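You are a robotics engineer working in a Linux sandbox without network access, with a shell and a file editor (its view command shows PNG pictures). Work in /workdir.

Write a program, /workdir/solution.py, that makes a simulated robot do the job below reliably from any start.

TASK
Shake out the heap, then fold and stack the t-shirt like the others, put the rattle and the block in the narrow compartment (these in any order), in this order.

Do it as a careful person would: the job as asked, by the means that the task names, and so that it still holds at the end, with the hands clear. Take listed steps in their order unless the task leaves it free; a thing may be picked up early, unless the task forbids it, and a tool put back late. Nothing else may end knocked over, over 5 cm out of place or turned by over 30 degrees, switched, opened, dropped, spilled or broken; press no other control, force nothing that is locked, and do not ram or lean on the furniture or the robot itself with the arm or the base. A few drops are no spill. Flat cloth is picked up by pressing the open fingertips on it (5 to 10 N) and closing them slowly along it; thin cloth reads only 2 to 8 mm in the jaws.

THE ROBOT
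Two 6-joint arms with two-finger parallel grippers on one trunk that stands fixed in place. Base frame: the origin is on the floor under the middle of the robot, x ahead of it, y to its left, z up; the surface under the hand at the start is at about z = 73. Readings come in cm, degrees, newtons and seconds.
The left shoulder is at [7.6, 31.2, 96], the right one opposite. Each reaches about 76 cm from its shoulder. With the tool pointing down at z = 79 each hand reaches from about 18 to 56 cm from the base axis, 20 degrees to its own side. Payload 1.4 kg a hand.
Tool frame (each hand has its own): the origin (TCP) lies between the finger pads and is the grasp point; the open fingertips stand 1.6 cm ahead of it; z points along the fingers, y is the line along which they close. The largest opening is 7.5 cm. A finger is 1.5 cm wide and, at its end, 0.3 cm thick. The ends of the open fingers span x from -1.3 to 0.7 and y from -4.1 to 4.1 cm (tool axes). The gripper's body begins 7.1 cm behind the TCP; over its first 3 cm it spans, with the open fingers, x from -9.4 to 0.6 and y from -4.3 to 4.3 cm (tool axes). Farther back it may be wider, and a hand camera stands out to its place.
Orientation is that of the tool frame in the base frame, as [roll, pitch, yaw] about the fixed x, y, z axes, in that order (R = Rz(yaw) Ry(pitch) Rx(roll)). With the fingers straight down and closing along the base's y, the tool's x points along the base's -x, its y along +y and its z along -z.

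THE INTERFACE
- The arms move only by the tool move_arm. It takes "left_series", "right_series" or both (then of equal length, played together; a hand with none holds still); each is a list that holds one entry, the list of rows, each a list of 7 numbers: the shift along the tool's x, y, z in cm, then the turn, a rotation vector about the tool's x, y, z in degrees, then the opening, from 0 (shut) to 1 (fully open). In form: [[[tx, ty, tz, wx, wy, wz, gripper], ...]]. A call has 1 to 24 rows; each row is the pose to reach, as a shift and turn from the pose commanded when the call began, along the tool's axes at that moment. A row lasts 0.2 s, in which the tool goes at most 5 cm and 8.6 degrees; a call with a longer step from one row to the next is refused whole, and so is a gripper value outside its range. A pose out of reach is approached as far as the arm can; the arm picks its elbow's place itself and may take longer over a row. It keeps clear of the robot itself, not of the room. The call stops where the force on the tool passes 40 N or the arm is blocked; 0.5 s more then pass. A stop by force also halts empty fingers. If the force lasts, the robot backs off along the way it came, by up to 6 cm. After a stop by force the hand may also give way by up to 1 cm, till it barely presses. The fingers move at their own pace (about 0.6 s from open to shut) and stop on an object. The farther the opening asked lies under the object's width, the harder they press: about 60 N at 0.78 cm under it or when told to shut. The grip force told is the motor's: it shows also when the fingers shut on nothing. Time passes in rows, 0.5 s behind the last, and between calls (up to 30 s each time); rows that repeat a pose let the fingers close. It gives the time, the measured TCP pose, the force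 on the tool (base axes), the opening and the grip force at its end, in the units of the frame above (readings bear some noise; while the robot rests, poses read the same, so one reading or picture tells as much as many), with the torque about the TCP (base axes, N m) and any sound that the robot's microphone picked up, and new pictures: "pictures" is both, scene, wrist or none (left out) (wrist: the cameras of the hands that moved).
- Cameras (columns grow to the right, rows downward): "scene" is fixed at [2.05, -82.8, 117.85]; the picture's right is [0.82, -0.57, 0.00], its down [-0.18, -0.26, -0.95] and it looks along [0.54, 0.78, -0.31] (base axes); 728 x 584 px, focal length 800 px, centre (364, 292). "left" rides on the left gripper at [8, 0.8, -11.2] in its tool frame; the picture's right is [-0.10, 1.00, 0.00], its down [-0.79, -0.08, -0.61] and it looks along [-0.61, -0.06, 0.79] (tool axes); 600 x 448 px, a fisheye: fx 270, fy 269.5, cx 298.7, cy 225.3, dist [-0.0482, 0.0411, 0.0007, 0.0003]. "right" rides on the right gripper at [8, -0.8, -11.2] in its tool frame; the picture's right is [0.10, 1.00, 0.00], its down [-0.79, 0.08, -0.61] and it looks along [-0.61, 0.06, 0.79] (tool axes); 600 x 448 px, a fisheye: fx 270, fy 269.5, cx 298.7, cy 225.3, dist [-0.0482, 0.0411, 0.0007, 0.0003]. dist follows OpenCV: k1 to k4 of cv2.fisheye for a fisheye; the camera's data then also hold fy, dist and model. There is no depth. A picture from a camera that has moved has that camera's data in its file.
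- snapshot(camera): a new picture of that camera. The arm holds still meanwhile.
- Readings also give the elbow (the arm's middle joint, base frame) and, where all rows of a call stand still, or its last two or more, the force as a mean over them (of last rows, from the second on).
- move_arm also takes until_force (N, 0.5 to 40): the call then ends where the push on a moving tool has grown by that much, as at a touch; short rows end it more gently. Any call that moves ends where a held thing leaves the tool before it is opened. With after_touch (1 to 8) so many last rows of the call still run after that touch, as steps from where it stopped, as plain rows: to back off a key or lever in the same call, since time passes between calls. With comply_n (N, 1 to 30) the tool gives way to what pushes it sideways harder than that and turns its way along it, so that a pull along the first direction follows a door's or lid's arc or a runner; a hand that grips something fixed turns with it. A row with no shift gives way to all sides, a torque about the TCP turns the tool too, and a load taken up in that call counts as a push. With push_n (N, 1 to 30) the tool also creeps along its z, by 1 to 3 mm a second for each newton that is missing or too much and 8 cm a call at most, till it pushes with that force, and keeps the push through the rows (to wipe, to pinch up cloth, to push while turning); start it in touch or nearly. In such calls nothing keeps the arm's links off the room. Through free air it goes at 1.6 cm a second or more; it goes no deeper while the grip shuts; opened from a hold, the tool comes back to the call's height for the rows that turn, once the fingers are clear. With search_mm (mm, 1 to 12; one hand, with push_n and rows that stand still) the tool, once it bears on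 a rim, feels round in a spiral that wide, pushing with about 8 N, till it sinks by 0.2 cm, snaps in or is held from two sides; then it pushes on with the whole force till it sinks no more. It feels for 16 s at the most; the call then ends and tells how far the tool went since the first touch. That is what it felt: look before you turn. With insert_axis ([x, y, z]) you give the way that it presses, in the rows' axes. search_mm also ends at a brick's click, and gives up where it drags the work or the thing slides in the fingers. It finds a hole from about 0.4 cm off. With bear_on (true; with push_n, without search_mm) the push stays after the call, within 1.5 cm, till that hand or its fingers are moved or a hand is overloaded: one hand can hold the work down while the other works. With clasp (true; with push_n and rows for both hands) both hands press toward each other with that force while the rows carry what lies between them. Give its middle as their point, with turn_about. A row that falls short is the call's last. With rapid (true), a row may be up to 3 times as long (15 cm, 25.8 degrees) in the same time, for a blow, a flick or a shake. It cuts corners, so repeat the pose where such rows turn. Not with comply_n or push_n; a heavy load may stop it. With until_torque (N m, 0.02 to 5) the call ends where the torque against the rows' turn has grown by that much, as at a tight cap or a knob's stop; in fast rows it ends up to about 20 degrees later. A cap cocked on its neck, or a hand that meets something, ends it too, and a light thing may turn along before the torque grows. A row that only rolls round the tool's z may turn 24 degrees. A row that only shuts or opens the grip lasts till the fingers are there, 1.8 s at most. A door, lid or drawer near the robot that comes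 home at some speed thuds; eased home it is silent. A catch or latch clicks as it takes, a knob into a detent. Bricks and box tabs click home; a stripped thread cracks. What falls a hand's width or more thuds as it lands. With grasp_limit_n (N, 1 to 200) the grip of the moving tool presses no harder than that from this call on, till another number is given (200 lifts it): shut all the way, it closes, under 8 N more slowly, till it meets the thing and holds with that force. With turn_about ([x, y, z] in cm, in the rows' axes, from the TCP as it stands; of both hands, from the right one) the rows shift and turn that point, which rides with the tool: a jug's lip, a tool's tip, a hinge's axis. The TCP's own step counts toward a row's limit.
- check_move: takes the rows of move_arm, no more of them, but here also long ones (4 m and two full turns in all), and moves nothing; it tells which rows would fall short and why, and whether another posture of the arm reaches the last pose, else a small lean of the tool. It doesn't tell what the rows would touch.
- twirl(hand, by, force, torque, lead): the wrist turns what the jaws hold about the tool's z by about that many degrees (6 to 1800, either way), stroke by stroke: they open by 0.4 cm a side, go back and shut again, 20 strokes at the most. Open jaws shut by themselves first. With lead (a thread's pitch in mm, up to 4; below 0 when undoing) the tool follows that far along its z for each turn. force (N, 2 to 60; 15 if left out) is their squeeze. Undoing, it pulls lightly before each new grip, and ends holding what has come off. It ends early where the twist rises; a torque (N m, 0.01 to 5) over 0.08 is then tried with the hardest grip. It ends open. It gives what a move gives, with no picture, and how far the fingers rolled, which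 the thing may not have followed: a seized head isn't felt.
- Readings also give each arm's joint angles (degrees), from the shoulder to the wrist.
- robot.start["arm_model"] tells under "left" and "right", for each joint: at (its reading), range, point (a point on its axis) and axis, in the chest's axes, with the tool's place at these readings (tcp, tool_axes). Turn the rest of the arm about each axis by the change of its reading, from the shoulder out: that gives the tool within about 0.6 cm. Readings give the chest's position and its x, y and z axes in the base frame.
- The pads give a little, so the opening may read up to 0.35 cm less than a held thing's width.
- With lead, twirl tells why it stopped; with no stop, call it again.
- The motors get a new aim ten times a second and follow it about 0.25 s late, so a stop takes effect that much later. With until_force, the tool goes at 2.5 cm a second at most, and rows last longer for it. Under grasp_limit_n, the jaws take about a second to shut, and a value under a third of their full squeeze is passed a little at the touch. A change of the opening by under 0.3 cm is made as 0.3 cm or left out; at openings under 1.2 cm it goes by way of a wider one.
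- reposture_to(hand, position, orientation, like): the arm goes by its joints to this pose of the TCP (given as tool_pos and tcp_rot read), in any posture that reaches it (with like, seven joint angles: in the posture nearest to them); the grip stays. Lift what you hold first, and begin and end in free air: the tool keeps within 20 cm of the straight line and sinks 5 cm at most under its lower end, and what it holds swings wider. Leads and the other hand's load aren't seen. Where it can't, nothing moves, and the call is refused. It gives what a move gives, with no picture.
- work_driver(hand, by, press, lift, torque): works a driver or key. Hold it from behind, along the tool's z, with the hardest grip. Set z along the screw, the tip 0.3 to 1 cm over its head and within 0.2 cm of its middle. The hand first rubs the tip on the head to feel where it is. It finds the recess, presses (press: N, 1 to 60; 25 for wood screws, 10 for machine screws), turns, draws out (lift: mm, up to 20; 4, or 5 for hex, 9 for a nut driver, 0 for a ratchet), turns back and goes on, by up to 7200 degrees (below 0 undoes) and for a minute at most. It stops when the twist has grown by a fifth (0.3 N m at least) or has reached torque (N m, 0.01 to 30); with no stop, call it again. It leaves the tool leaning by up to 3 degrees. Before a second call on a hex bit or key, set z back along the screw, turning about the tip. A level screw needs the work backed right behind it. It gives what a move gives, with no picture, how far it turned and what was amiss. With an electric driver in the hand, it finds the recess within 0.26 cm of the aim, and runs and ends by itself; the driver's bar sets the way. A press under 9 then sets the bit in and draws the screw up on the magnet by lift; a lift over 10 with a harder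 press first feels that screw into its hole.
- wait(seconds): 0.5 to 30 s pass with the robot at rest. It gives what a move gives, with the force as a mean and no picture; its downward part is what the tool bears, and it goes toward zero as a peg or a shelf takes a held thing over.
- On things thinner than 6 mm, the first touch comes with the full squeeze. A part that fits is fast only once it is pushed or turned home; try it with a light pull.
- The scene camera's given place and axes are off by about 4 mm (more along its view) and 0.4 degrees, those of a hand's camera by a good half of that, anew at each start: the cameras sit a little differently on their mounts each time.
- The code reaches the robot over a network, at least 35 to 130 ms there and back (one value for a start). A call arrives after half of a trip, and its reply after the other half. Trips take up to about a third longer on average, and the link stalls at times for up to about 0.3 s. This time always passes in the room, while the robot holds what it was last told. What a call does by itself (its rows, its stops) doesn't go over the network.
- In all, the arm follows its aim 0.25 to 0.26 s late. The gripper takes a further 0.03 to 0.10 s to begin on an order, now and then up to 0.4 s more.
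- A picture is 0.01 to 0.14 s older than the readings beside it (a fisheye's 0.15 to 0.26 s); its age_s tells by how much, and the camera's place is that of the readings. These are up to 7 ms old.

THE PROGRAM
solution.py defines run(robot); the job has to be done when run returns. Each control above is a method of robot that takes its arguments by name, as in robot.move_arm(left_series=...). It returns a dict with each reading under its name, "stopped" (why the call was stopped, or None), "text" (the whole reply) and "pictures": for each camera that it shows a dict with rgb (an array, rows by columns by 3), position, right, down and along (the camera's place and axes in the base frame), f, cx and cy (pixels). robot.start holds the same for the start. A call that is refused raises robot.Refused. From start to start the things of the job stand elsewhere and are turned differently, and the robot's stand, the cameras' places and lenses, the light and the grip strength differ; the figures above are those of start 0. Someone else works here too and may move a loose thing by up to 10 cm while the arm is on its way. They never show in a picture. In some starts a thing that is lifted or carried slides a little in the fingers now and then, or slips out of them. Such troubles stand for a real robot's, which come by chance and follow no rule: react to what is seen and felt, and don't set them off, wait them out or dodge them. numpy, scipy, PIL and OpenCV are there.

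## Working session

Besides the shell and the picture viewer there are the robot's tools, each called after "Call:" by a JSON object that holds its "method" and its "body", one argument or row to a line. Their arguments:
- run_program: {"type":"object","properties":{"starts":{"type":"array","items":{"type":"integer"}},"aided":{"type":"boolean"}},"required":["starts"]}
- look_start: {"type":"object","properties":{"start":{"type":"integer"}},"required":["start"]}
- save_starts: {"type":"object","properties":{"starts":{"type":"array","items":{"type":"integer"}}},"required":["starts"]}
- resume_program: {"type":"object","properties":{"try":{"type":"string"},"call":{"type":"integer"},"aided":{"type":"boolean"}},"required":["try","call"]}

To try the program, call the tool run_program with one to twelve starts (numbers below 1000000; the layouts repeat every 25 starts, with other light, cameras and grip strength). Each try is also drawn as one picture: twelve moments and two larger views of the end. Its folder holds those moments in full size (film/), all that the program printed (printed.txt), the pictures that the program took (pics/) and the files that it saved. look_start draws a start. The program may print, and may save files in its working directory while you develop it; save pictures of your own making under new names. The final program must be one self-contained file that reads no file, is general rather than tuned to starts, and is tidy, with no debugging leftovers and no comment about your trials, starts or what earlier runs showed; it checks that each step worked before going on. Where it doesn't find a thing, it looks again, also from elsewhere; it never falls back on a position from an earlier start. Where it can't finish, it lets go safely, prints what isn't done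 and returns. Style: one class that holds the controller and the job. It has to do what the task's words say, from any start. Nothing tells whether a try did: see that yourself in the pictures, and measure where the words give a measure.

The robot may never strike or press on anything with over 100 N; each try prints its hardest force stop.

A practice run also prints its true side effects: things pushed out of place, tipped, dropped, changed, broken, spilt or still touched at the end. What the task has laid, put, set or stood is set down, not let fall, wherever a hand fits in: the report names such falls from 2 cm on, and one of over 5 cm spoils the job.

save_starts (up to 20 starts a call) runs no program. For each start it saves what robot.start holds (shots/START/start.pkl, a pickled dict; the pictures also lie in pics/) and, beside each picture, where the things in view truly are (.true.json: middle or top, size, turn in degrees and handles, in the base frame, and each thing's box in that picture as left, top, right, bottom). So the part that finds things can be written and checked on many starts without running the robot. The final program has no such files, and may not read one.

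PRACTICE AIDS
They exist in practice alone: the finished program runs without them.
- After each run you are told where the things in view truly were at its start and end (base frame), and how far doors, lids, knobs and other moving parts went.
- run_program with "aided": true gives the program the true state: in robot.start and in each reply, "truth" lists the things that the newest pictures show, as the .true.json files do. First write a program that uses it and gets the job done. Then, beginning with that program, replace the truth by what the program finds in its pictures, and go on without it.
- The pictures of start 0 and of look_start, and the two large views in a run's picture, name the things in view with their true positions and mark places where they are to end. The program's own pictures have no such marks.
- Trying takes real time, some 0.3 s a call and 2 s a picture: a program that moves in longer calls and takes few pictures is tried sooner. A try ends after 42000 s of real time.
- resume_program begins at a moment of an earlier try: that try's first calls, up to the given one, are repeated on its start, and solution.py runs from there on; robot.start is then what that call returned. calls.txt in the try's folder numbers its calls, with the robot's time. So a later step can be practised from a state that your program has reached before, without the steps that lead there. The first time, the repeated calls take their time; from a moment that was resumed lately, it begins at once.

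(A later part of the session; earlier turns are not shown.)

```bash
cd /workdir/dev && cat wrap.py var.py build.sh ed.py; wc -l s/*.py s022/*.py
```

```text
import os, pickle, sys, time, traceback
def _stage():
    f = sys._getframe(); n = []
    while f:
        if hasattr(GiftPacker, f.f_code.co_name) and not f.f_code.co_name.startswith("_"): n.append(f.f_code.co_name)
        f = f.f_back
    return [x for x in n[::-1] if x not in ("run", "send", "drive", "trace", "attempt", "work", "stack_shirt", "spread", "fill_compartment")]
class _Spy:
    def __init__(s, robot): s.robot = robot; s.start = robot.start; s.Refused = robot.Refused; s.file = open("log2.pkl", "wb"); s.n = 0; s.t0 = time.time()
    def put(s, **e): pickle.dump(dict(e, n=s.n, stage=_stage()), s.file); s.file.flush()
    def move_arm(s, **kw):
        st = _stage(); own = "pictures" in kw
        if not own and st:
            if st[-1] in ("shake_out", "shake", "stack", "turn_over"): kw["pictures"] = "both"
            elif st[-1] == "lower" or st[-2:] in (["pinch", "jaws"], ["take_toy", "jaws"], ["carry_toy", "jaws"], ["slide_tray", "jaws"]): kw["pictures"] = "wrist"
        r = s.robot.move_arm(**kw); s.n += 1; q = {k: v for k, v in r.items() if k != "text"}; g = s.g
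        q["pictures"] = {c: dict(p, rgb=cv2.imencode(".png" if own else ".jpg", p["rgb"])[1]) for c, p in (r.get("pictures") or {}).items()}
        s.put(kind="move", kw=kw, r=q, aim=dict(g.aim), wall=time.time() - s.t0, cpu=time.process_time(),
              state=dict(table=g.table, tray=g.tray, toys=dict(g.toys), joint_error=dict(g.joint_error), root=dict(g.root), stacked=g.stacked))
        return r
def _watch(name):
    f = getattr(GiftPacker, name); static = isinstance(GiftPacker.__dict__[name], staticmethod)
    def small(x):
        if isinstance(x, np.ndarray) and x.size > 200 or isinstance(x, SimpleNamespace): return None
        return [small(y) for y in x] if isinstance(x, (tuple, list)) else x
    def _w(self, *a, **k):
        out = f(*a, **k) if static else f(self, *a, **k)
        self.robot.put(kind=name, args=small(a), out=small(out)); return out
    _w.__name__ = name; setattr(GiftPacker, name, _w)
def run(robot):
    for n in "plan_shirt align axis pinch turn_over see_pile see_tray heap_grips take_toy stack slide_tray carry_toy".split():
        if hasattr(GiftPacker, n): _watch(n)
    spy = _Spy(robot); spy.put(kind="start", r=robot.start); g = spy.g = GiftPacker(spy)
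    _variant(g, robot)
    try:
        g.work()
    except Exception:
        tb = traceback.format_exc(); spy.put(kind="error", text=tb); print("EXC", tb[-400:])

def _variant(g, robot):
    g.flap = (9.8, 11.3)[int(round(abs(robot.start["left_tool_pos"][0]) * 100)) % 2]; print("flap", g.flap)
    g.return_tray = lambda: g.attempt(g.bring_tray, g.clear_of_beam(g.home, 3 if outside(g.pile()[0] - g.tray[0] + g.home[0], *BEAM_OUTLINE) > 99 else 11), 1.2, tries=2)
cd /workdir/dev; cat s/p1.py s/p2.py s/p3.py $@ > ../solution.py; python -m py_compile ../solution.py && wc -l ../solution.py
import glob
def rep(a,b,n=1):
    hits=[f for f in sorted(glob.glob('/workdir/dev/s/p?.py')) if a in open(f).read()]
    assert hits and (n==0 or sum(open(f).read().count(a) for f in hits)==n),('no unique match',a[:70],hits)
    for f in hits: t=open(f).read().replace(a,b);open(f,'w').write(t)
def fn(name,new):
    import re
    for f in sorted(glob.glob('/workdir/dev/s/p?.py')):
        L=open(f).read().split('\n')
        for i,l in enumerate(L):
            m=re.match(r'( *)def %s\('%name,l)
            if m:
                j=i+1
                while j<len(L) and (not L[j].strip() or L[j].startswith(m[1]+' ')): j+=1
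                while not L[j-1].strip(): j-=1
                if '@staticmethod' in L[i-1]: i-=1
                open(f,'w').write('\n'.join(L[:i]+(new.strip('\n').split('\n') if new else [])+L[j+(not new):]));return
    raise Exception('no fn '+name)
   559 s/p1.py
   264 s/p2.py
   674 s/p3.py
   558 s022/p1.py
   264 s022/p2.py
   646 s022/p3.py
  2965 total
```

```bash
cd /workdir/dev && sed -n 1,340p s/p3.py
```

```text
    # ---- Planning ----

    @staticmethod
    def spare_reach(hand, points, closing=None, limit=74.0):
        """How much farther or nearer points could lie: for carrying, or for a pinch that closes along a direction."""
        out = at(points - ROOT[hand], 0)
        if closing is not None:
            limit = 52 + 15.5 * np.minimum(np.abs((unit(out) * left_of(closing)).sum(-1)) + 0.2, 1)
        return np.min([limit - length(out), length(out) - 19, outside(points, *BEAM_OUTLINE) - 7], 0)

    def plan_tray(self, bundle):
        """Where the tray has to stand for both hands to reach its pile, and how strained that is."""
        shifts = np.stack(combinations(np.arange(-24, 45, 1.5), np.arange(-24, 49, 1.5), [0]), 1)
        tray = self.tray[0] + shifts, toward(max(azimuth(self.tray[1]), min(azimuth(bundle[1]) - 45, -10)))
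        rim = corners(*tray, TRAY_SIZE)
        margins = [self.spare_reach(hand, spot(tray, -6.2 * SIDE[hand], PILE_IN_TRAY + ahead), limit=limit)
                   for hand in HANDS for ahead, limit in ((11.5, 74.5), (-5, 72))]
        margins += [58 - length(spot(tray, TOY_IN_COMPARTMENT["rattle"], COMPARTMENT_IN_TRAY) - ROOT["right"]),
                    outside(spot(tray, 0, PILE_IN_TRAY), *BEAM_OUTLINE) - 14,
                    5 - outside(rim, *self.table, TABLE_SIZE).max(0), self.from_wall(rim).min(0),
                    outside(rim, *bundle, PILE_SIZE).min(0) - 2.5,
                    outside(corners(*bundle, PILE_SIZE)[:, None], *tray, TRAY_SIZE).min(0) - 2.5]
        cost = strain(margins) + 0.01 * length(shifts)
        return cost.min(), (tray[0][cost.argmin()], tray[1])

    def plan_shirt(self):
        """Where to lay the shirt: the middle of its hem and the direction of its collar."""
        right, ahead, angle = combinations(np.arange(-36, 25, 1.5), np.arange(-8, 7, 1.0), range(110, 261, 5))
        along = toward(angle)
        shirt = spot(self.table, right, ahead, 0) - 19 * along, along
        edge = spot(shirt, *SHIRT.T[..., None])
        margins = [1.5 - outside(edge, *self.table, TABLE_SIZE).max(0), self.from_wall(edge).min(0) - 2.5,
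                   self.from_wall(spot(shirt, 0, -4)) - 2,
                   -outside(spot(shirt, 0, 39), *self.table, TABLE_SIZE),
                   outside(edge, *BEAM_OUTLINE).min(0) - 3,
                   self.spare_reach("left", spot(shirt, 3, 6), limit=70),
                   self.spare_reach("right", spot(shirt, 16, 30), limit=71),
                   (220 - angle + azimuth(spot(shirt, -6, 18) - ROOT["right"])) / 4]
        for hand in HANDS:
            side = SIDE[hand]
            cuff = 23 * side - 1.6
            margins += [self.spare_reach(hand, spot(shirt, cuff, -1), limit=78),
                        self.from_wall(spot(shirt, cuff, -1)),
                        self.spare_reach(hand, spot(shirt, cuff, 25), limit=70),
                        self.spare_reach(hand, spot(shirt, 6 * side, 3.3), limit=70.5)]
            margins += [self.spare_reach(hand, spot(shirt, 6 * side, y), along) for y in (18, 36)]
            margins += [np.max([self.spare_reach(either, spot(shirt, x * side, y), left_of(along)) for either in HANDS], 0)
                        for x, y in ((21, 27), (14, 4.5))]
        moving_tray = np.minimum(strain([outside(edge, *self.tray, TRAY_SIZE).min(0) - 4]), 1)
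        cost = strain(margins) + moving_tray + 0.004 * np.abs(angle - 180)
        best = np.argsort(cost)[:60]
        cost = cost[best] + [self.plan_tray((shirt[0][i] + 9.5 * along[i], along[i]))[0] for i in best]
        return shirt[0][best[cost.argmin()]], along[best[cost.argmin()]]

    def plan_aside(self, shirt):
        """The nearest place along the table at which the tray leaves the fingers room around the shirt."""
        tray = self.tray[0] - np.outer([0, *range(5, 26)], left_of(self.table[1])), self.tray[1]
        gap = outside(spot(shirt, *SHIRT.T[..., None]), *tray, TRAY_SIZE).min(0)
        enough = (gap > 8) | (gap[0] > 5) | (outside(tray[0], *self.table, TABLE_SIZE) > -14) | (gap == gap[-1])
        return tray[0][enough.argmax()], tray[1]

    # ---- The shirt ----

    def lower(self, goals):
        """Come down on the table from above, till the fingertips press with a few newtons."""
        rows = {}
        for hand, (tip, _) in goals.items():
            out = at(tip - ROOT[hand], 0)
            beyond = min(2.7, 0.047 * length(out)) * (UP + 0.6 * unit(out))
            tips = at(tip, TABLE_Z + 0.2) + np.r_[np.outer([4, 1.8, 0.9, 0.4, 0], UP), -np.outer([0.25, 0.7, 1], beyond)]
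            readings = self.room(hand, tips, np.array([self.pose(hand)[1]] * len(tips)))[0]
            rows[hand] = [(ROOT[hand] + tip, rot) for tip, rot in map(forward, readings)]
        self.send(rows)

    def pinch_poses(self, grips, opening, lean):
        """Poses for grips, and their cost. A grip is (point of the inner fingertip, way inward, closing azimuth, slack)."""
        outward = {hand: -grip[1] * opening * JAWS / 2 for hand, grip in grips.items()}
        rots, cost = self.choose({hand: self.level(at(point, TABLE_Z + 0.2), closing, slack, lean, outward[hand])
                                  for hand, (point, _, closing, slack) in grips.items()})
        return {hand: (grips[hand][0] + rot[:, 1] * (rot[:, 1] @ outward[hand]), rot) for hand, rot in rots.items()}, cost

    def pinch(self, grips, opening, lean, least=0.14):
        """Pinch cloth, and again farther in where the jaws hold less than they should. Returns the hands' poses."""
        goals, cost = self.pinch_poses(grips, opening, lean)
        if cost > NO_ROOM:
            raise RuntimeError("the shirt is out of reach")
        self.opening.update(dict.fromkeys(grips, opening))
        self.reach({hand: (at(tip, TABLE_Z + 7.5), rot) for hand, (tip, rot) in goals.items()})
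        empty = list(grips)
        for again in range(3):
            if again:
                self.jaws(empty, opening)
                goals.update({hand: (goals[hand][0] + 0.8 * grips[hand][1], goals[hand][1]) for hand in empty})
                self.trace([{hand: (at(goals[hand][0], TABLE_Z + 5), goals[hand][1]) for hand in empty}])
            self.lower({hand: goals[hand] for hand in empty})
            self.jaws(empty, 0.0)
            empty = [hand for hand in grips if self.width(hand) < least - 0.03 * again]
            if not empty:
                return {hand: (at(tip, TABLE_Z + 0.5), rot) for hand, (tip, rot) in goals.items()}
        raise RuntimeError("the cloth could not be pinched")

    def shake(self, hands, swing):
        self.send({hand: [(self.aim[hand][0] + k * swing, self.aim[hand][1]) for k in (1, -1, 1, -1, 0)]
                   for hand in hands}, rapid=True)

    def release(self, ways, opening):
        """Open the jaws and draw each hand out of the cloth, along its way as far as it can, and then up."""
        self.jaws(ways, opening)
        try:
            self.trace([{hand: (self.pose(hand)[0] + way + unit(way) * more + rise * UP, self.pose(hand)[1])
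                         for hand, way in ways.items()} for more, rise in ((0, 0.8), (2, 3.5), (2, 10))], 3)
        except RuntimeError:
            self.shift(ways, 10 * UP - sum(ways.values()) / len(ways))
        self.shake_off(ways)

    def shake_off(self, hands):
        """Make sure that no cloth clings to the raised fingers."""
        for _ in range(4):
            self.jaws(hands, 0.0)
            hands = [hand for hand in hands if self.width(hand) > 0.05]
            if not hands:
                return
            self.jaws(hands, 0.75)
            self.shake(hands, 6 * UP)
        raise RuntimeError("the cloth clings to a finger")

    def turn_over(self, held, targets, height, tilt):
        """Carry pinched cloth in an arc to its targets, or else back. Returns the direction in which it went."""
        way = unit(at(sum(targets[hand] - held[hand][0] for hand in held), 0))
        try:
            self.trace([{hand: (tip + (targets[hand] - tip) * (1 - np.cos(t)) / 2 + height * np.sin(t) * UP,
                                about(left_of(way) * tilt * t / np.pi) @ rot) for hand, (tip, rot) in held.items()}
                        for t in np.linspace(0, np.pi, 9)[1:]], 2.8)
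        except RuntimeError:
            self.trace([{hand: (tip + rise * UP, rot) for hand, (tip, rot) in held.items()} for rise in (4, 1)], 2.8)
            raise
        return way

    def heap_grips(self):
        """Grips on the two tips that stick out farthest from the heap toward either hand."""
        cloth = self.see_cloth(ring(at(self.heap, 75), 16), 74)
        angles = np.arange(-60, 61, 2)
        ways = toward(azimuth(self.table[1]) + 108 + angles)
        way = ways[np.argmax(np.ptp(cloth @ ways.T, axis=0) - (angles / 35) ** 2)]
        left, right = farthest(cloth, way), farthest(cloth, -way)
        way = unit(left - right)
        cuff = cloth[length(cloth - left - 1.7 * left_of(way)) < 3].mean(0) - 0.5 * way
        inward = -toward(azimuth(way) + 22)
        return {"left": (cuff, inward, azimuth(inward), 90),
                "right": (right + 1.55 * way - 0.45 * left_of(way), 0 * way, azimuth(way) + 80, 45)}

    def pick_heap(self):
        """Take the heap by both sleeves, after passing the left one over if the left hand can't reach it."""
        for _ in range(3):
            grips = self.heap_grips()
            cuff, inward, _, _ = grips["left"]
            if length(cuff - ROOT["left"]) < 65:
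                break
            tip, rot = self.pinch({"right": grips["left"]}, 0.45, 10)["right"]
            pull = unit(unit(at(ROOT["left"] - cuff, 0)) - 0.5 * inward) * (length(cuff - ROOT["left"]) - 59)
            self.trace([{"right": (tip + pull * t + 1.2 * UP, rot)} for t in (0.2, 1)], 2.5)
            self.release({"right": 1.5 * unit(pull)}, 0.4)
            self.heap = self.heap + pull / 2
        held = self.pinch(grips, 0.55, 15, 0.17)
        self.heap = None
        return held

    def pick_sleeves(self, shirt):
        """Take a badly laid shirt by its outermost ends, to shake it out once more."""
        cloth, grips = self.see_shirt(shirt), {}
        for hand in HANDS:
            out = spot((0, shirt[1]), 0.97 * SIDE[hand], 0.26, 0)
            grips[hand] = cloth[length(cloth - farthest(cloth, out)) < 3.7].mean(0), -out, azimuth(out), 90
        return self.pinch(grips, 0.55, 15)

    def shake_out(self, held, shirt):
        """Hold the shirt up by its sleeves, shake it, and lay it down from the hem to the shoulders."""
        span, middle = held["left"][0] - held["right"][0], (held["left"][0] + held["right"][0]) / 2
        across = -left_of(shirt[1])
        swivel = wrap(azimuth(across) - azimuth(span))
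        rots = {hand: tool(azimuth(rot[:, 1]) - 98 + swivel, 10) for hand, (_, rot) in held.items()}

        def station(half, ahead, z, *more):
            tips = {hand: self.within_reach(hand, spot(shirt, half * SIDE[hand] - 1.6, ahead, z)) for hand in HANDS}
            best, _ = self.choose({hand: self.bent(hand, [tips[hand] + shift for shift in (0, *more)], rots[hand], across)
                                   for hand in HANDS})
            return {hand: (tips[hand], best[hand]) for hand in HANDS}

        rise = [{hand: (at(middle + (spot(shirt, 0, 21) - middle) * t, z)
                        + SIDE[hand] * max(half, length(span) / 2) * toward(azimuth(span) + swivel * t),
                        turn("z", swivel * t) @ held[hand][1]) for hand in HANDS}
                for t, z, half in ((0, 84, 0), (0.3, 97, 13.5), (0.7, 105, 16))]
        self.trace(rise + [station(max(19, length(span) / 2), 21, 109), station(23, 21, 109, 4 * shirt[1], -4 * shirt[1])])
        half = length(self.measured("left") - self.measured("right")) / 2
        self.shake(HANDS, 4 * shirt[1])
        self.trace([station(half, *place) for place in ((-3, 101), (1.5, 90.7), (15.5, 77), (24.5, 74))], 3.5)
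        if min(map(self.width, HANDS)) < 0.05:
            raise RuntimeError("a sleeve slipped out of the fingers")
        self.release({hand: 0.3 * SIDE[hand] * across for hand in HANDS}, 0.5)

    def see_shirt(self, shirt, z=73.5):
        return self.see_cloth(spot(shirt, *SHIRT.T), z)

    @staticmethod
    def align(cloth, shirt, body):
        """The shirt's frame, corrected by its hem and by the first cm of its sides."""
        for _ in range(2):
            x, y = within(shirt, cloth)
            hem = np.percentile(y[np.abs(x - np.median(x)) < 8], 0.7)
            levels = [level for level in range(3, body) if np.any(np.abs(y - hem - level) < 0.5)]
            middles = [np.percentile(x[np.abs(y - hem - level) < 0.5], [0, 100]).mean() for level in levels]
            slope = np.clip(np.polyfit(levels, middles, 1)[0], -0.12, 0.12)
            offset = np.median(middles - slope * np.array(levels))
            shirt = spot(shirt, offset, hem, 0), unit(shirt[1] - left_of(shirt[1]) * slope)
        return shirt

    def brush(self, shirt, strokes, height):
        """Hold the shirt down near its hem with the left hand, and sweep its flaps open with the right, just above it."""
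        yaw, lean = combinations(range(-120, 121, 10), range(18, 47, 4))
        cost = 0.3 * np.abs(yaw) + np.abs(lean - 42)
        points = {hand: spot(shirt, *place, TABLE_Z + 0.5) for hand, place in zip(HANDS, ((3, 5.5), strokes[0][0]))}
        rots, _ = self.choose({hand: ([point, point + 6 * UP], tool(azimuth(shirt[1]) + 100 * SIDE[hand] + yaw, lean), cost)
                               for hand, point in points.items()})

        def through(*places):
            return [{"right": (spot(shirt, *place, z), rots["right"])} for place, z in places]

        self.opening = dict.fromkeys(HANDS, 0.0)
        self.reach({hand: (points[hand] + 6 * UP, rots[hand]) for hand in HANDS})
        self.lower({hand: (points[hand], rots[hand]) for hand in HANDS})
        level = self.measured("right")[2] + height
        self.shift(["right"], 4 * UP)
        for start, end in strokes:
            self.trace(through((start, level + 5), (start, level + 0.8)), 3.5)
            droop = level + 1.1 - self.measured("right")[2]
            with suppress(RuntimeError):
                self.trace(through((start, level + droop), (end, level + droop), (end, level + 6)), 2.5)
        self.trace(through((strokes[-1][1], level + 7), ((-8, 27), level + 7)))
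        self.shift(["left"], 9 * UP)

    @staticmethod
    def covers(cloth, shirt, *places):
        """Whether there is cloth at these places of the shirt's frame, and at their mirror images."""
        return all(length(cloth - spot(shirt, side * right, ahead)).min() < 0.5 for side in (1, -1) for right, ahead in places)

    def smooth(self, shirt):
        """Stroke the laid shirt toward its collar and its left sleeve till it lies open. Returns its frame."""
        cloth = self.see_shirt(shirt)
        if not self.covers(cloth, shirt, (9, 8), (9, 18)):
            raise RuntimeError("the shirt did not fall open")
        shirt, lies_open = self.align(cloth, shirt, 15), False
        to_collar, to_sleeve = ((-2.8, 10), (-5, 39)), ((-2, 15), (21, 33.5))
        for height in (0.7, 0.55, 0.4):
            self.brush(shirt, [((3, 21), (23, 29))] if lies_open else [to_collar, to_sleeve], height)
            cloth = self.see_shirt(shirt)
            shirt = self.align(cloth, shirt, 19)
            lies_open = self.covers(cloth, shirt, (11, 3), (11, 16), (11, 31), (6, 34.5))
            if lies_open and within(shirt, cloth)[0].max() > 20:
                break
        if not lies_open:
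            raise RuntimeError("the shirt does not lie open")
        return shirt

    def spread(self, shirt):
        """Shake the shirt out and lay it flat. Returns its frame."""
        self.shake_out(self.pick_sleeves(shirt) if self.heap is None else self.pick_heap(), shirt)
        return self.smooth(shirt)

    def fold_edge(self, point, inward, target, opening, height):
        """Fold an edge of the shirt over, with the hand that gets at it best."""
        grip = point, inward, azimuth(inward), 30
        hand = min(HANDS, key=lambda hand: self.pinch_poses({hand: grip}, opening, 10)[1] + abs(length(target - ROOT[hand]) - 40))
        way = self.turn_over(self.pinch({hand: grip}, opening, 10), {hand: target}, height, 48)
        self.release({hand: way * (1 + height / 6)}, 0.3)

    def fold_hem(self, shirt, cloth, side, level, target):
        out = -side * left_of(shirt[1])
        point = farthest(cloth[np.abs(within(shirt, cloth)[1] - level) < 0.7], out) - 3.2 * out
        self.fold_edge(point, -out, spot(shirt, target, level, 74.6), 0.7, 4)

    def fold_side(self, shirt, cloth, side):
        """Fold one side in along a line that is measured from its edge: first the hem, then the sleeve."""
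        x, y = within(shirt, cloth)
        hem, waist = (np.max(side * x[np.abs(y - level) < 1], initial=0) for level in (5, 15))
        line = waist - 5.4 if waist > 12 else 8.9
        if hem > 11:
            self.fold_hem(shirt, cloth, side, 5, side * (hem - self.flap))
            cloth = self.see_shirt(shirt)
        out = spot((0, shirt[1]), 0.97 * side, -0.26, 0)
        point = farthest(cloth[np.abs(within(shirt, cloth)[1] - 27) < 2], out, 2) - 2.6 * out
        x, y = within(shirt, point)
        self.fold_edge(point, -out, spot(shirt, 2 * line * side - x, y + 1, 75.5 + 0.3 * side), 0.5, 0.7 * (abs(x) - 8))

    def fold_sides(self, shirt):
        """Fold in both sides, and whatever sticks out again, till a straight strip is left. Returns its points."""
        folded = []
        for _ in range(8):
            cloth = self.see_shirt(shirt, 73.8)
            x, y = within(shirt, cloth)
            if np.ptp(y) < 31 or abs(y.min()) > 6:
                raise RuntimeError("the shirt is crumpled")
            chest = x[np.abs(y - 26) < 3]
            sleeves = [side for side in (-1, 1) if np.max(side * chest) > 14]
            if sleeves:
                self.fold_side(shirt, cloth, sleeves[0])
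                continue
            middle = chest.mean()
            widths = {side: np.percentile(side * (x[y < 13] - middle), 99.7) for side in (1, -1)}
            if sum(widths.values()) < max(17.5, np.ptp(chest)) + 1 + 0.6 * len(folded):
                return cloth
            side = max(widths, key=lambda side: widths[side] - 0.8 * folded.count(side))
            folded.append(side)
            level = max(y.min() + 4.5, y[(y < 13) & (side * (x - middle) > min(8.3, widths[side] - 1))].mean())
            self.fold_hem(shirt, cloth, side, level, middle + 4.3 * side)
        raise RuntimeError("the shirt's sides stick out")

    @staticmethod
    def axis(cloth, along):
        """The frame at the rear end of an oblong of cloth, and its length."""
        for _ in range(2):
            y = cloth @ along
            rear, front = cloth[y < y.min() + 7.5].mean(0), cloth[y > y.max() - 7.5].mean(0)
            along = unit(front - rear)
        y = (cloth - rear) @ along
        return (rear + along * y.min(), along), np.ptp(y)

    def pinch_end(self, cloth, frame, inset, opening):
        """Pinch both corners at the rear end of an oblong; its left corner goes to the hand on that side."""
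        x, y = within(frame, cloth)
        sides = np.percentile(x[np.abs(y - 4.5) < 0.5], [0, 100]) + [2.5, -2.5]
        points = [spot(frame, side, y[np.abs(x - side) < 0.5].min() + inset) for side in sides]
        points.sort(key=lambda point: -point[1])
        grips = {hand: (point, frame[1], azimuth(frame[1]), 30) for hand, point in zip(HANDS, points)}
        return self.pinch(grips, opening, 33, 0.19)

    def fold(self, shirt):
        """Fold the sides in and lay the shoulders over onto the hem, so that the collar shows. Returns the bundle's frame."""
        cloth = self.fold_sides(shirt)
        top, size = self.axis(cloth, -shirt[1])
        held = self.pinch_end(cloth, top, 3.8, 0.65)
```

```bash
cd /workdir/dev && sed -n 341,680p s/p3.py
```

```text
        targets = {hand: spot(top, 1.03 * within(top, tip)[0], size - 4.3, 75.3) for hand, (tip, _) in held.items()}
        way = self.turn_over(held, targets, 11, 0)
        self.release(dict.fromkeys(HANDS, 4 * way), 0.4)
        return spot(top, 0, size - PILE_SIZE[0] / 2), top[1]

    def see_bundle(self, bundle, z):
        return self.see_cloth(at(corners(*bundle, PILE_SIZE + 6), z), z)

    def stack(self, bundle, pile):
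        """Lift the bundle by the corners of its fold and lay it on the pile, collar first."""
        cloth = self.see_bundle(bundle, 74.5)
        fold, size = self.axis(cloth, bundle[1])
        if abs(size - PILE_SIZE[0]) > 6 or outside(cloth, *self.tray, TRAY_SIZE).min() < -2:
            raise RuntimeError("no folded shirt lies beside the tray")
        held = self.pinch_end(cloth, fold, 4.4, 0.9)
        hang, across = size - 4.6, left_of(pile[1])
        sides = {hand: within(fold, self.measured(hand))[0] for hand in HANDS}
        swivel = wrap(azimuth(pile[1]) - azimuth(fold[1]))
        lift = [{hand: (tip + fold[1] * hang * ahead + rise * UP, rot) for hand, (tip, rot) in held.items()}
                for ahead, rise in ((0.07, 0.42 * hang), (0.34, 0.82 * hang), (0.8, hang), (0.5, hang + 9.5))]
        lay = [{hand: self.within_reach(hand, spot(pile, sides[hand], size / 2 + 1.2 - hang * np.cos(t) + np.sin(t) ** 2,
                                                   79 + 0.93 * hang * np.sin(t))) for hand in HANDS}
               for t in np.radians([85, 70, 50, 30, 15, 0])]
        rots, _ = self.choose({hand: self.bent(hand, [lay[-1][hand], lay[-3][hand]], turn("z", swivel) @ held[hand][1], across)
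                               for hand in HANDS})
        start, end = spot(fold, 0, 1.2 + 0.5 * hang), spot(pile, 0, size / 2 + 2)
        carry = [{hand: (spot((start + (end - start) * t, toward(azimuth(fold[1]) + swivel * t)), sides[hand], 0, 83 + hang - t),
                         about(t * rotation_vector(rots[hand] @ rot.T)) @ rot) for hand, (_, rot) in held.items()}
                 for t in (0.33, 0.67, 1)]
        self.trace(lift + carry, 3)
        self.trace([{hand: (tips[hand], rots[hand]) for hand in HANDS} for tips in lay], 2.5)
        self.settle(lay[-1])
        self.release({hand: 0.6 * SIDE[hand] * across - 2.5 * pile[1] for hand in HANDS}, 0.45)
        self.stacked = True

    def check_stack(self, pile):
        edges = np.percentile(within(pile, self.see_bundle(pile, PILE_Z + 1.6)), [0.3, 99.7], axis=1)
        if np.abs(edges - np.outer([-0.5, 0.5], PILE_SIZE[::-1])).max() > 2.5:
            raise RuntimeError("the shirt's edges are off those of the pile")

    # ---- The tray ----

    def find_tray(self):
        """Look at the tray afresh. Returns the view of it."""
        view = self.view_of(at(corners(*self.tray, TRAY_SIZE + 6), RIM_Z), ["right"])
        tray = self.see_tray([view]) or self.see_tray(self.survey())
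        if tray is None:
            raise RuntimeError("the tray is not in view")
        self.tray = tray[0], tray[1] * np.sign(tray[1] @ self.tray[1])
        return view

    def clear_of_beam(self, tray, leeway):
        """A place within leeway of the given one at which the stack stays best clear of the robot's beam."""
        radius, angle = combinations(np.linspace(0, leeway, 8), range(0, 360, 15))
        moved = tray[0] + radius[:, None] * toward(angle), tray[1]
        stack = spot(moved, *np.array(combinations((-9, -4, 0, 4, 9), (-14.5, -10, -5, 0, 5)))[..., None])
        cost = (radius + 4 * np.maximum(1.5 - outside(stack, *BEAM_OUTLINE), 0).sum(0)
                + 20 * np.maximum(1.2 - self.from_wall(corners(*moved, TRAY_SIZE)).min(0), 0))
        return moved[0][cost.argmin()], tray[1]

    def tray_path(self, start, goal):
        shift, swivel = goal[0] - start[0], wrap(azimuth(goal[1]) - azimuth(start[1]))
        return [self.clear_of_beam((start[0] + shift * t, toward(azimuth(start[1]) + swivel * t)),
                                   length(shift) * t * (1 - t) * 1.5) for t in np.linspace(0, 1, 6)]

    def slide_tray(self, goal):
        """Slide the tray by a side of its rim."""
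        shift, swivel = goal[0] - self.tray[0], wrap(azimuth(goal[1]) - azimuth(self.tray[1]))
        path, options = self.tray_path(self.tray, goal), []
        for right, ahead in ((-12.1, 13.5), (12.1, 13.5), (-12.1, 4), (12.1, 4), (-12.1, -7), (12.1, -7)):
            tips = [spot(tray, right, ahead, 74.3) for tray in path]
            points, rots, cost = self.level(tips[0], azimuth(self.tray[1]) + 90, 0, 10)
            cost = cost + self.crowding("right", [tips[-1], tips[-1] + 7 * UP], turn("z", swivel) @ rots)
            rots, cost = self.choose({"right": (points, rots, cost)})
            lever = abs((tips[0] - self.tray[0]) @ left_of(unit(shift)))
            cost += lever + (ahead < 9) * (15 + 100 * self.stacked) + 10 * (right > 0)
            if self.heap is not None:
                cost += 30 * max(0, 17 - length(tips[0] - self.heap))
            options.append((cost, tips, rots["right"]))
        cost, tips, rot = min(options, key=lambda option: option[0])
        if cost > NO_ROOM:
            raise RuntimeError("the tray is out of reach")
        self.opening["right"] = 0.42
        self.reach({"right": (tips[0] + 9 * UP, rot)})
        self.trace([{"right": (tips[0] + 3 * UP, rot)}], 3)
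        self.settle({"right": tips[0] + 3 * UP})
        self.shift(["right"], -3 * UP, step=1.5)
        self.jaws(["right"], 0.0)
        if 0.3 < self.width("right") < 1.5:
            self.tray = None
            try:
                self.trace([{"right": (tip, turn("z", swivel * t) @ rot)} for tip, t in zip(tips[1:], np.arange(1, 6) / 5)], 2)
                self.settle({"right": at(tips[-1], self.measured("right")[2])})
            finally:
                self.tray = goal[0] + at(self.measured("right") - tips[-1], 0), goal[1]
        self.jaws(["right"], 0.33)
        self.shift(["right"], 9 * UP)

    def bring_tray(self, goal, tolerance):
        """Slide the tray till it is seen to stand at the goal. Returns the last view of it."""
        for slides in range(5):
            if slides:
                self.slide_tray(goal)
            view = self.find_tray()
            if length(self.tray[0] - goal[0]) < tolerance * (1 + slides / 5) and self.tray[1] @ goal[1] > 0.98:
                return view
        raise RuntimeError("the tray did not get to its place")

    # ---- The toys ----

    def toy_grips(self, name, hand):
        """Fingertip points, rotations and costs of the ways in which a hand can take a toy."""
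        middle, along = self.toys[name]
        sides, rolls = ((0, 180), (-20, 0, 20)) if name == "rattle" else ((0, 90, 180, 270), (0,))
        side, off, lean, roll = combinations(sides, range(-40, 41, 10), range(-20, 65, 7), rolls)
        yaw = azimuth(along) + side + off
        rots = about(toward(yaw) * roll[:, None]) @ tool(yaw, lean)
        spans = rots[:, :, 1] * TOY_OPENING[name] * JAWS / 2
        tips = at(middle + 1.2 * rots[:, :, 2], np.maximum(middle[2] - 1.25, TABLE_Z + 0.15 + np.abs(spans[:, 2:])))
        cost = (0.5 * np.abs(lean - 10) + off ** 2 / 20 + np.abs(roll)
                + self.crowding(hand, [tips, hover(tips, rots), tips + 8 * UP], rots))
        fingers = middle + np.array([spans, -spans])
        cost += 60 * np.maximum(1.5 - np.abs(outside(fingers, *self.tray, TRAY_SIZE)).min(0), 0)
        for other in self.toys.keys() - {name}:
            cost += 60 * np.maximum(2 - outside(fingers, *self.toys[other], TOY_SIZE[other]).min(0), 0)
        return tips, rots, cost

    def easiest(self, names):
        return min(names, key=lambda name: min(self.toy_grips(name, hand)[2].min() for hand in HANDS))

    def plan_carry(self, name, hand, places):
        """The best way for a hand to take a toy to one of the places (point, azimuths or None, cost)."""
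        tips, rots, cost = self.toy_grips(name, hand)
        best, plans = np.argsort(cost)[:60], []
        for place, angles, extra in places:
            grip, angle, roll = combinations(best, range(0, 360, 20) if angles is None else angles,
                                             (-20, -10, 0, 10, 20) if name == "rattle" else (0,))
            held_along = azimuth(rots[grip][:, :, 1]) - 90
            turns = about(toward(angle) * roll[:, None]) @ turn("z", angle - held_along)
            down, there = place + turns @ (tips[grip] - self.toys[name][0])[..., None] @ [1], turns @ rots[grip]
            total = (cost[grip] + extra + np.abs(roll) + 100 * np.abs(there[:, 2, 1]) ** 2
                     + self.crowding(hand, [down, down + 10 * UP], there))
            i = total.argmin()
            plans.append((total[i], hand, (tips[grip[i]], rots[grip[i]]), (down[i], there[i]), (place, toward(angle[i]))))
        return min(plans, key=lambda plan: plan[0])

    def search_toys(self, names):
        """Look over the table, stretch by stretch and from other places, till these toys are found."""
        for right in (-13, 13, -40, 40):
            if not set(names) <= self.toys.keys():
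                self.toys.update(self.see_toys(self.view_of(ring(spot(self.table, right, 0), 22)), None))
        for sweep in (0, 1):
            if not set(names) <= self.toys.keys():
                self.note_toys(self.survey(sweep))

    def find_toy(self, name):
        """Look for a toy where it was last known to be, and then everywhere."""
        last = self.toys.pop(name, None)
        if last is not None:
            self.toys.update(self.see_toys(self.view_of(ring(last[0], 17)), None))
        self.search_toys([name])
        if name not in self.toys:
            raise RuntimeError(f"the {name} was not found")

    def carry_toy(self, name, places):
        """Pick a toy up and set it down at one of the places."""
        for _ in range(5):
            cost, hand, (tip, rot), _, _ = min((self.plan_carry(name, hand, places) for hand in HANDS), key=lambda plan: plan[0])
            if cost > NO_ROOM:
                raise RuntimeError(f"the {name} is out of reach")
            self.opening[hand] = 1.0
            self.reach({hand: (hover(tip, rot), rot)})
            seen = self.see_toys(self.look([hand])[0], None).get(name)
            if seen is None or length(seen[0] - self.toys[name][0]) > 3:
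                self.find_toy(name)
                continue
            self.toys[name] = seen
            cost, _, (tip, rot), (down, there), result = self.plan_carry(name, hand, places)
            if cost < NO_ROOM and self.take_toy(name, hand, tip, rot):
                break
            self.find_toy(name)
        else:
            raise RuntimeError(f"the {name} could not be picked up")
        self.travel({hand: (at(down, max(81, self.ground(down, 12) + 5)), there)}, 81.5)
        self.toys[name] = result
        self.set_down(hand, down, there)

    def set_down(self, hand, tip, rot):
        """Lower a held toy in small steps till it bears the hand, and let it go."""
        self.trace([{hand: (tip + 4.5 * UP, rot)}], 3)
        self.settle({hand: tip + 4.5 * UP})
        for drop in (2.7, 0.6, 0.6, 0.5, 0.4):
            self.shift([hand], -drop * UP, step=1.0)
            if self.measured(hand)[2] - self.pose(hand)[0][2] > 0.75:
                break
        self.jaws([hand], min(1.0, (self.width(hand) + 1.6) / JAWS))
        self.shift([hand], 2 * UP - 2 * rot[:, 2], 12 * UP - 2 * rot[:, 2], step=3)

    def take_toy(self, name, hand, tip, rot):
        """Grip a toy and lift it. Returns whether it is held."""
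        self.opening[hand] = TOY_OPENING[name]
        near = (tip + hover(tip, rot)) / 2
        self.trace([{hand: (hover(tip, rot), rot)}, {hand: (near, rot)}])
        self.settle({hand: near})
        self.shift([hand], tip - near, step=1.0)
        if self.measured(hand)[2] < tip[2] + 2:
            self.jaws([hand], 0.0)
        held = self.opening[hand] == 0 and 0.7 < self.width(hand) < 4.4
        if not held:
            self.jaws([hand], TOY_OPENING[name])
        self.shift([hand], 8 * UP, step=2)
        return held and self.width(hand) > 0.7

    def free_places(self, name, taken, wanted):
        """Places for a toy on the bare table, away from its edges and the taken rectangles, and near a point."""
        right, ahead = combinations(range(-52, 53, 2), range(-19, 18, 2))
        points = spot(self.table, right, ahead, MIDDLE_Z[name])
        taken = taken + [(*toy, TOY_SIZE[other]) for other, toy in self.toys.items() if other != name]
        gap = np.min([outside(points, *area) for area in taken + [(*self.tray, TRAY_SIZE), BEAM_OUTLINE]], 0)
        brink = np.minimum(TABLE_SIZE[1] / 2 - np.abs(right), TABLE_SIZE[0] / 2 + ahead)
        places = []
        for hand in HANDS:
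            cost = (15 * np.maximum(TOY_SIZE[name][0] / 2 + 5 - gap, 0) + 0.3 * length(points - wanted)
                    + 3 * np.maximum(np.abs(length(points - ROOT[hand]) - 38) - 12, 0) + 0.4 * np.maximum(16 - brink, 0) ** 2)
            places += [(points[i], None, cost[i]) for i in np.argsort(cost)[:12:4]]
        return places

    def make_room(self, shirt):
        """Set aside the toys that lie where the shirt or the tray will be, and the tray if it is in the way."""
        aside, near = self.plan_aside(shirt), self.plan_tray((spot(shirt, 0, 9.5), shirt[1]))[1]
        taken = [(spot(shirt, 0, 10), shirt[1], (20, 32)), (spot(shirt, 0, 28), shirt[1], (22, 48)),
                 (self.heap, self.table[1], (22, 24))]
        taken += [(*tray, TRAY_SIZE) for tray in self.tray_path(aside, near)]
        self.search_toys(TOYS)
        names = [name for name, toy in self.toys.items()
                 if min(outside(corners(*toy, TOY_SIZE[name]), *area).min() for area in taken) < 3]
        while names:
            name = self.easiest(names)
            self.carry_toy(name, self.free_places(name, taken, self.toys[name][0]))
            names.remove(name)
        if length(aside[0] - self.tray[0]) > 3:
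            self.bring_tray(aside, 2)

    def packed(self, name):
        compartment = spot(self.tray, 0, COMPARTMENT_IN_TRAY), self.tray[1], (7.7, 23.4)
        ends = TOY_SIZE[name][:2] - 3.5
        return name in self.toys and outside(corners(*self.toys[name], ends), *compartment).max() < -0.5

    def pack_toy(self, name):
        """Put a toy into the compartment, by way of the table between the arms if no hand reaches both."""
        for _ in range(2):
            angles = azimuth(self.tray[1]) + np.array([90, -90] if name == "rattle" else [-30, -15, 0, 15, 30, 165, 180, 195])
            places = [(spot(self.tray, TOY_IN_COMPARTMENT[name], COMPARTMENT_IN_TRAY, MIDDLE_Z[name] + 0.6), angles, 0)]
            if min(self.plan_carry(name, hand, places)[0] for hand in HANDS) < 130:
                break
            self.carry_toy(name, self.free_places(name, [], ROOT["right"] + 38 * toward(40)))
        self.carry_toy(name, places)
        self.toys.update(self.see_toys(self.find_tray(), None))

    def pack_toys(self):
        self.search_toys(TOYS)
        for _ in TOYS:
            loose = [name for name in self.toys if not self.packed(name)]
            if loose:
                self.pack_toy(self.easiest(loose))
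        for name in TOYS:
            if not self.packed(name):
                raise RuntimeError(f"the {name} is not in the compartment")

    # ---- The job ----

    def let_go(self):
        """Set down whatever the hands hold, open them and raise them."""
        holding = {hand: self.pose(hand) for hand in HANDS if self.opening[hand] == 0 and self.width(hand) > 0.04}
        if holding:
            with suppress(*self.troubles):
                self.trace([{hand: (at(tip, min(tip[2], self.ground(tip, 2) + 1.5)), rot)
                             for hand, (tip, rot) in holding.items()}], 2.5)
        for hand in holding:
            with suppress(*self.troubles):
                self.jaws([hand], min(1.0, (self.width(hand) + 2.5) / JAWS))
        for hand in HANDS:
            with suppress(*self.troubles):
                self.shift([hand], max(0, 82 - self.pose(hand)[0][2]) * UP, step=2.5)
            with suppress(*self.troubles):
                self.ease(hand)
        with suppress(*self.troubles):
            self.shift(HANDS, 7 * UP)

    def attempt(self, step, *arguments, tries=4):
        """Do a step; where it fails, let go and begin it anew."""
        for left in reversed(range(tries)):
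            try:
                return step(*arguments)
            except self.troubles as trouble:
                print(f"{step.__name__}: {trouble}")
                self.let_go()
                if not left:
                    raise

    def stack_shirt(self):
        shirt = self.plan_shirt()
        self.attempt(self.make_room, shirt)
        bundle = self.attempt(self.fold, self.attempt(self.spread, shirt), tries=3)
        pile = self.see_pile(self.attempt(self.bring_tray, self.plan_tray(bundle)[1], 2))
        self.attempt(self.stack, bundle, pile, tries=3)
        self.check_stack(pile)

    def fill_compartment(self):
        self.attempt(self.find_tray, tries=2)
        self.attempt(self.pack_toys, tries=6)

    def return_tray(self):
        self.attempt(self.bring_tray, self.clear_of_beam(self.home, 3), 0.9, tries=2)

    def work(self):
        """Do the job part by part, and tell what is left undone."""
        try:
            self.attempt(self.take_stock, tries=2)
        except self.troubles as trouble:
            print(f"Not done: the whole job ({trouble}).")
            return
        for part, what in ((self.stack_shirt, "folding and stacking the shirt neatly"),
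                           (self.fill_compartment, "putting the toys in the compartment"),
                           (self.return_tray, "putting the tray back")):
            try:
                part()
            except self.troubles as trouble:
                print(f"Not done: {what} ({trouble}).")
                self.let_go()


def run(robot):
    GiftPacker(robot).work()
```

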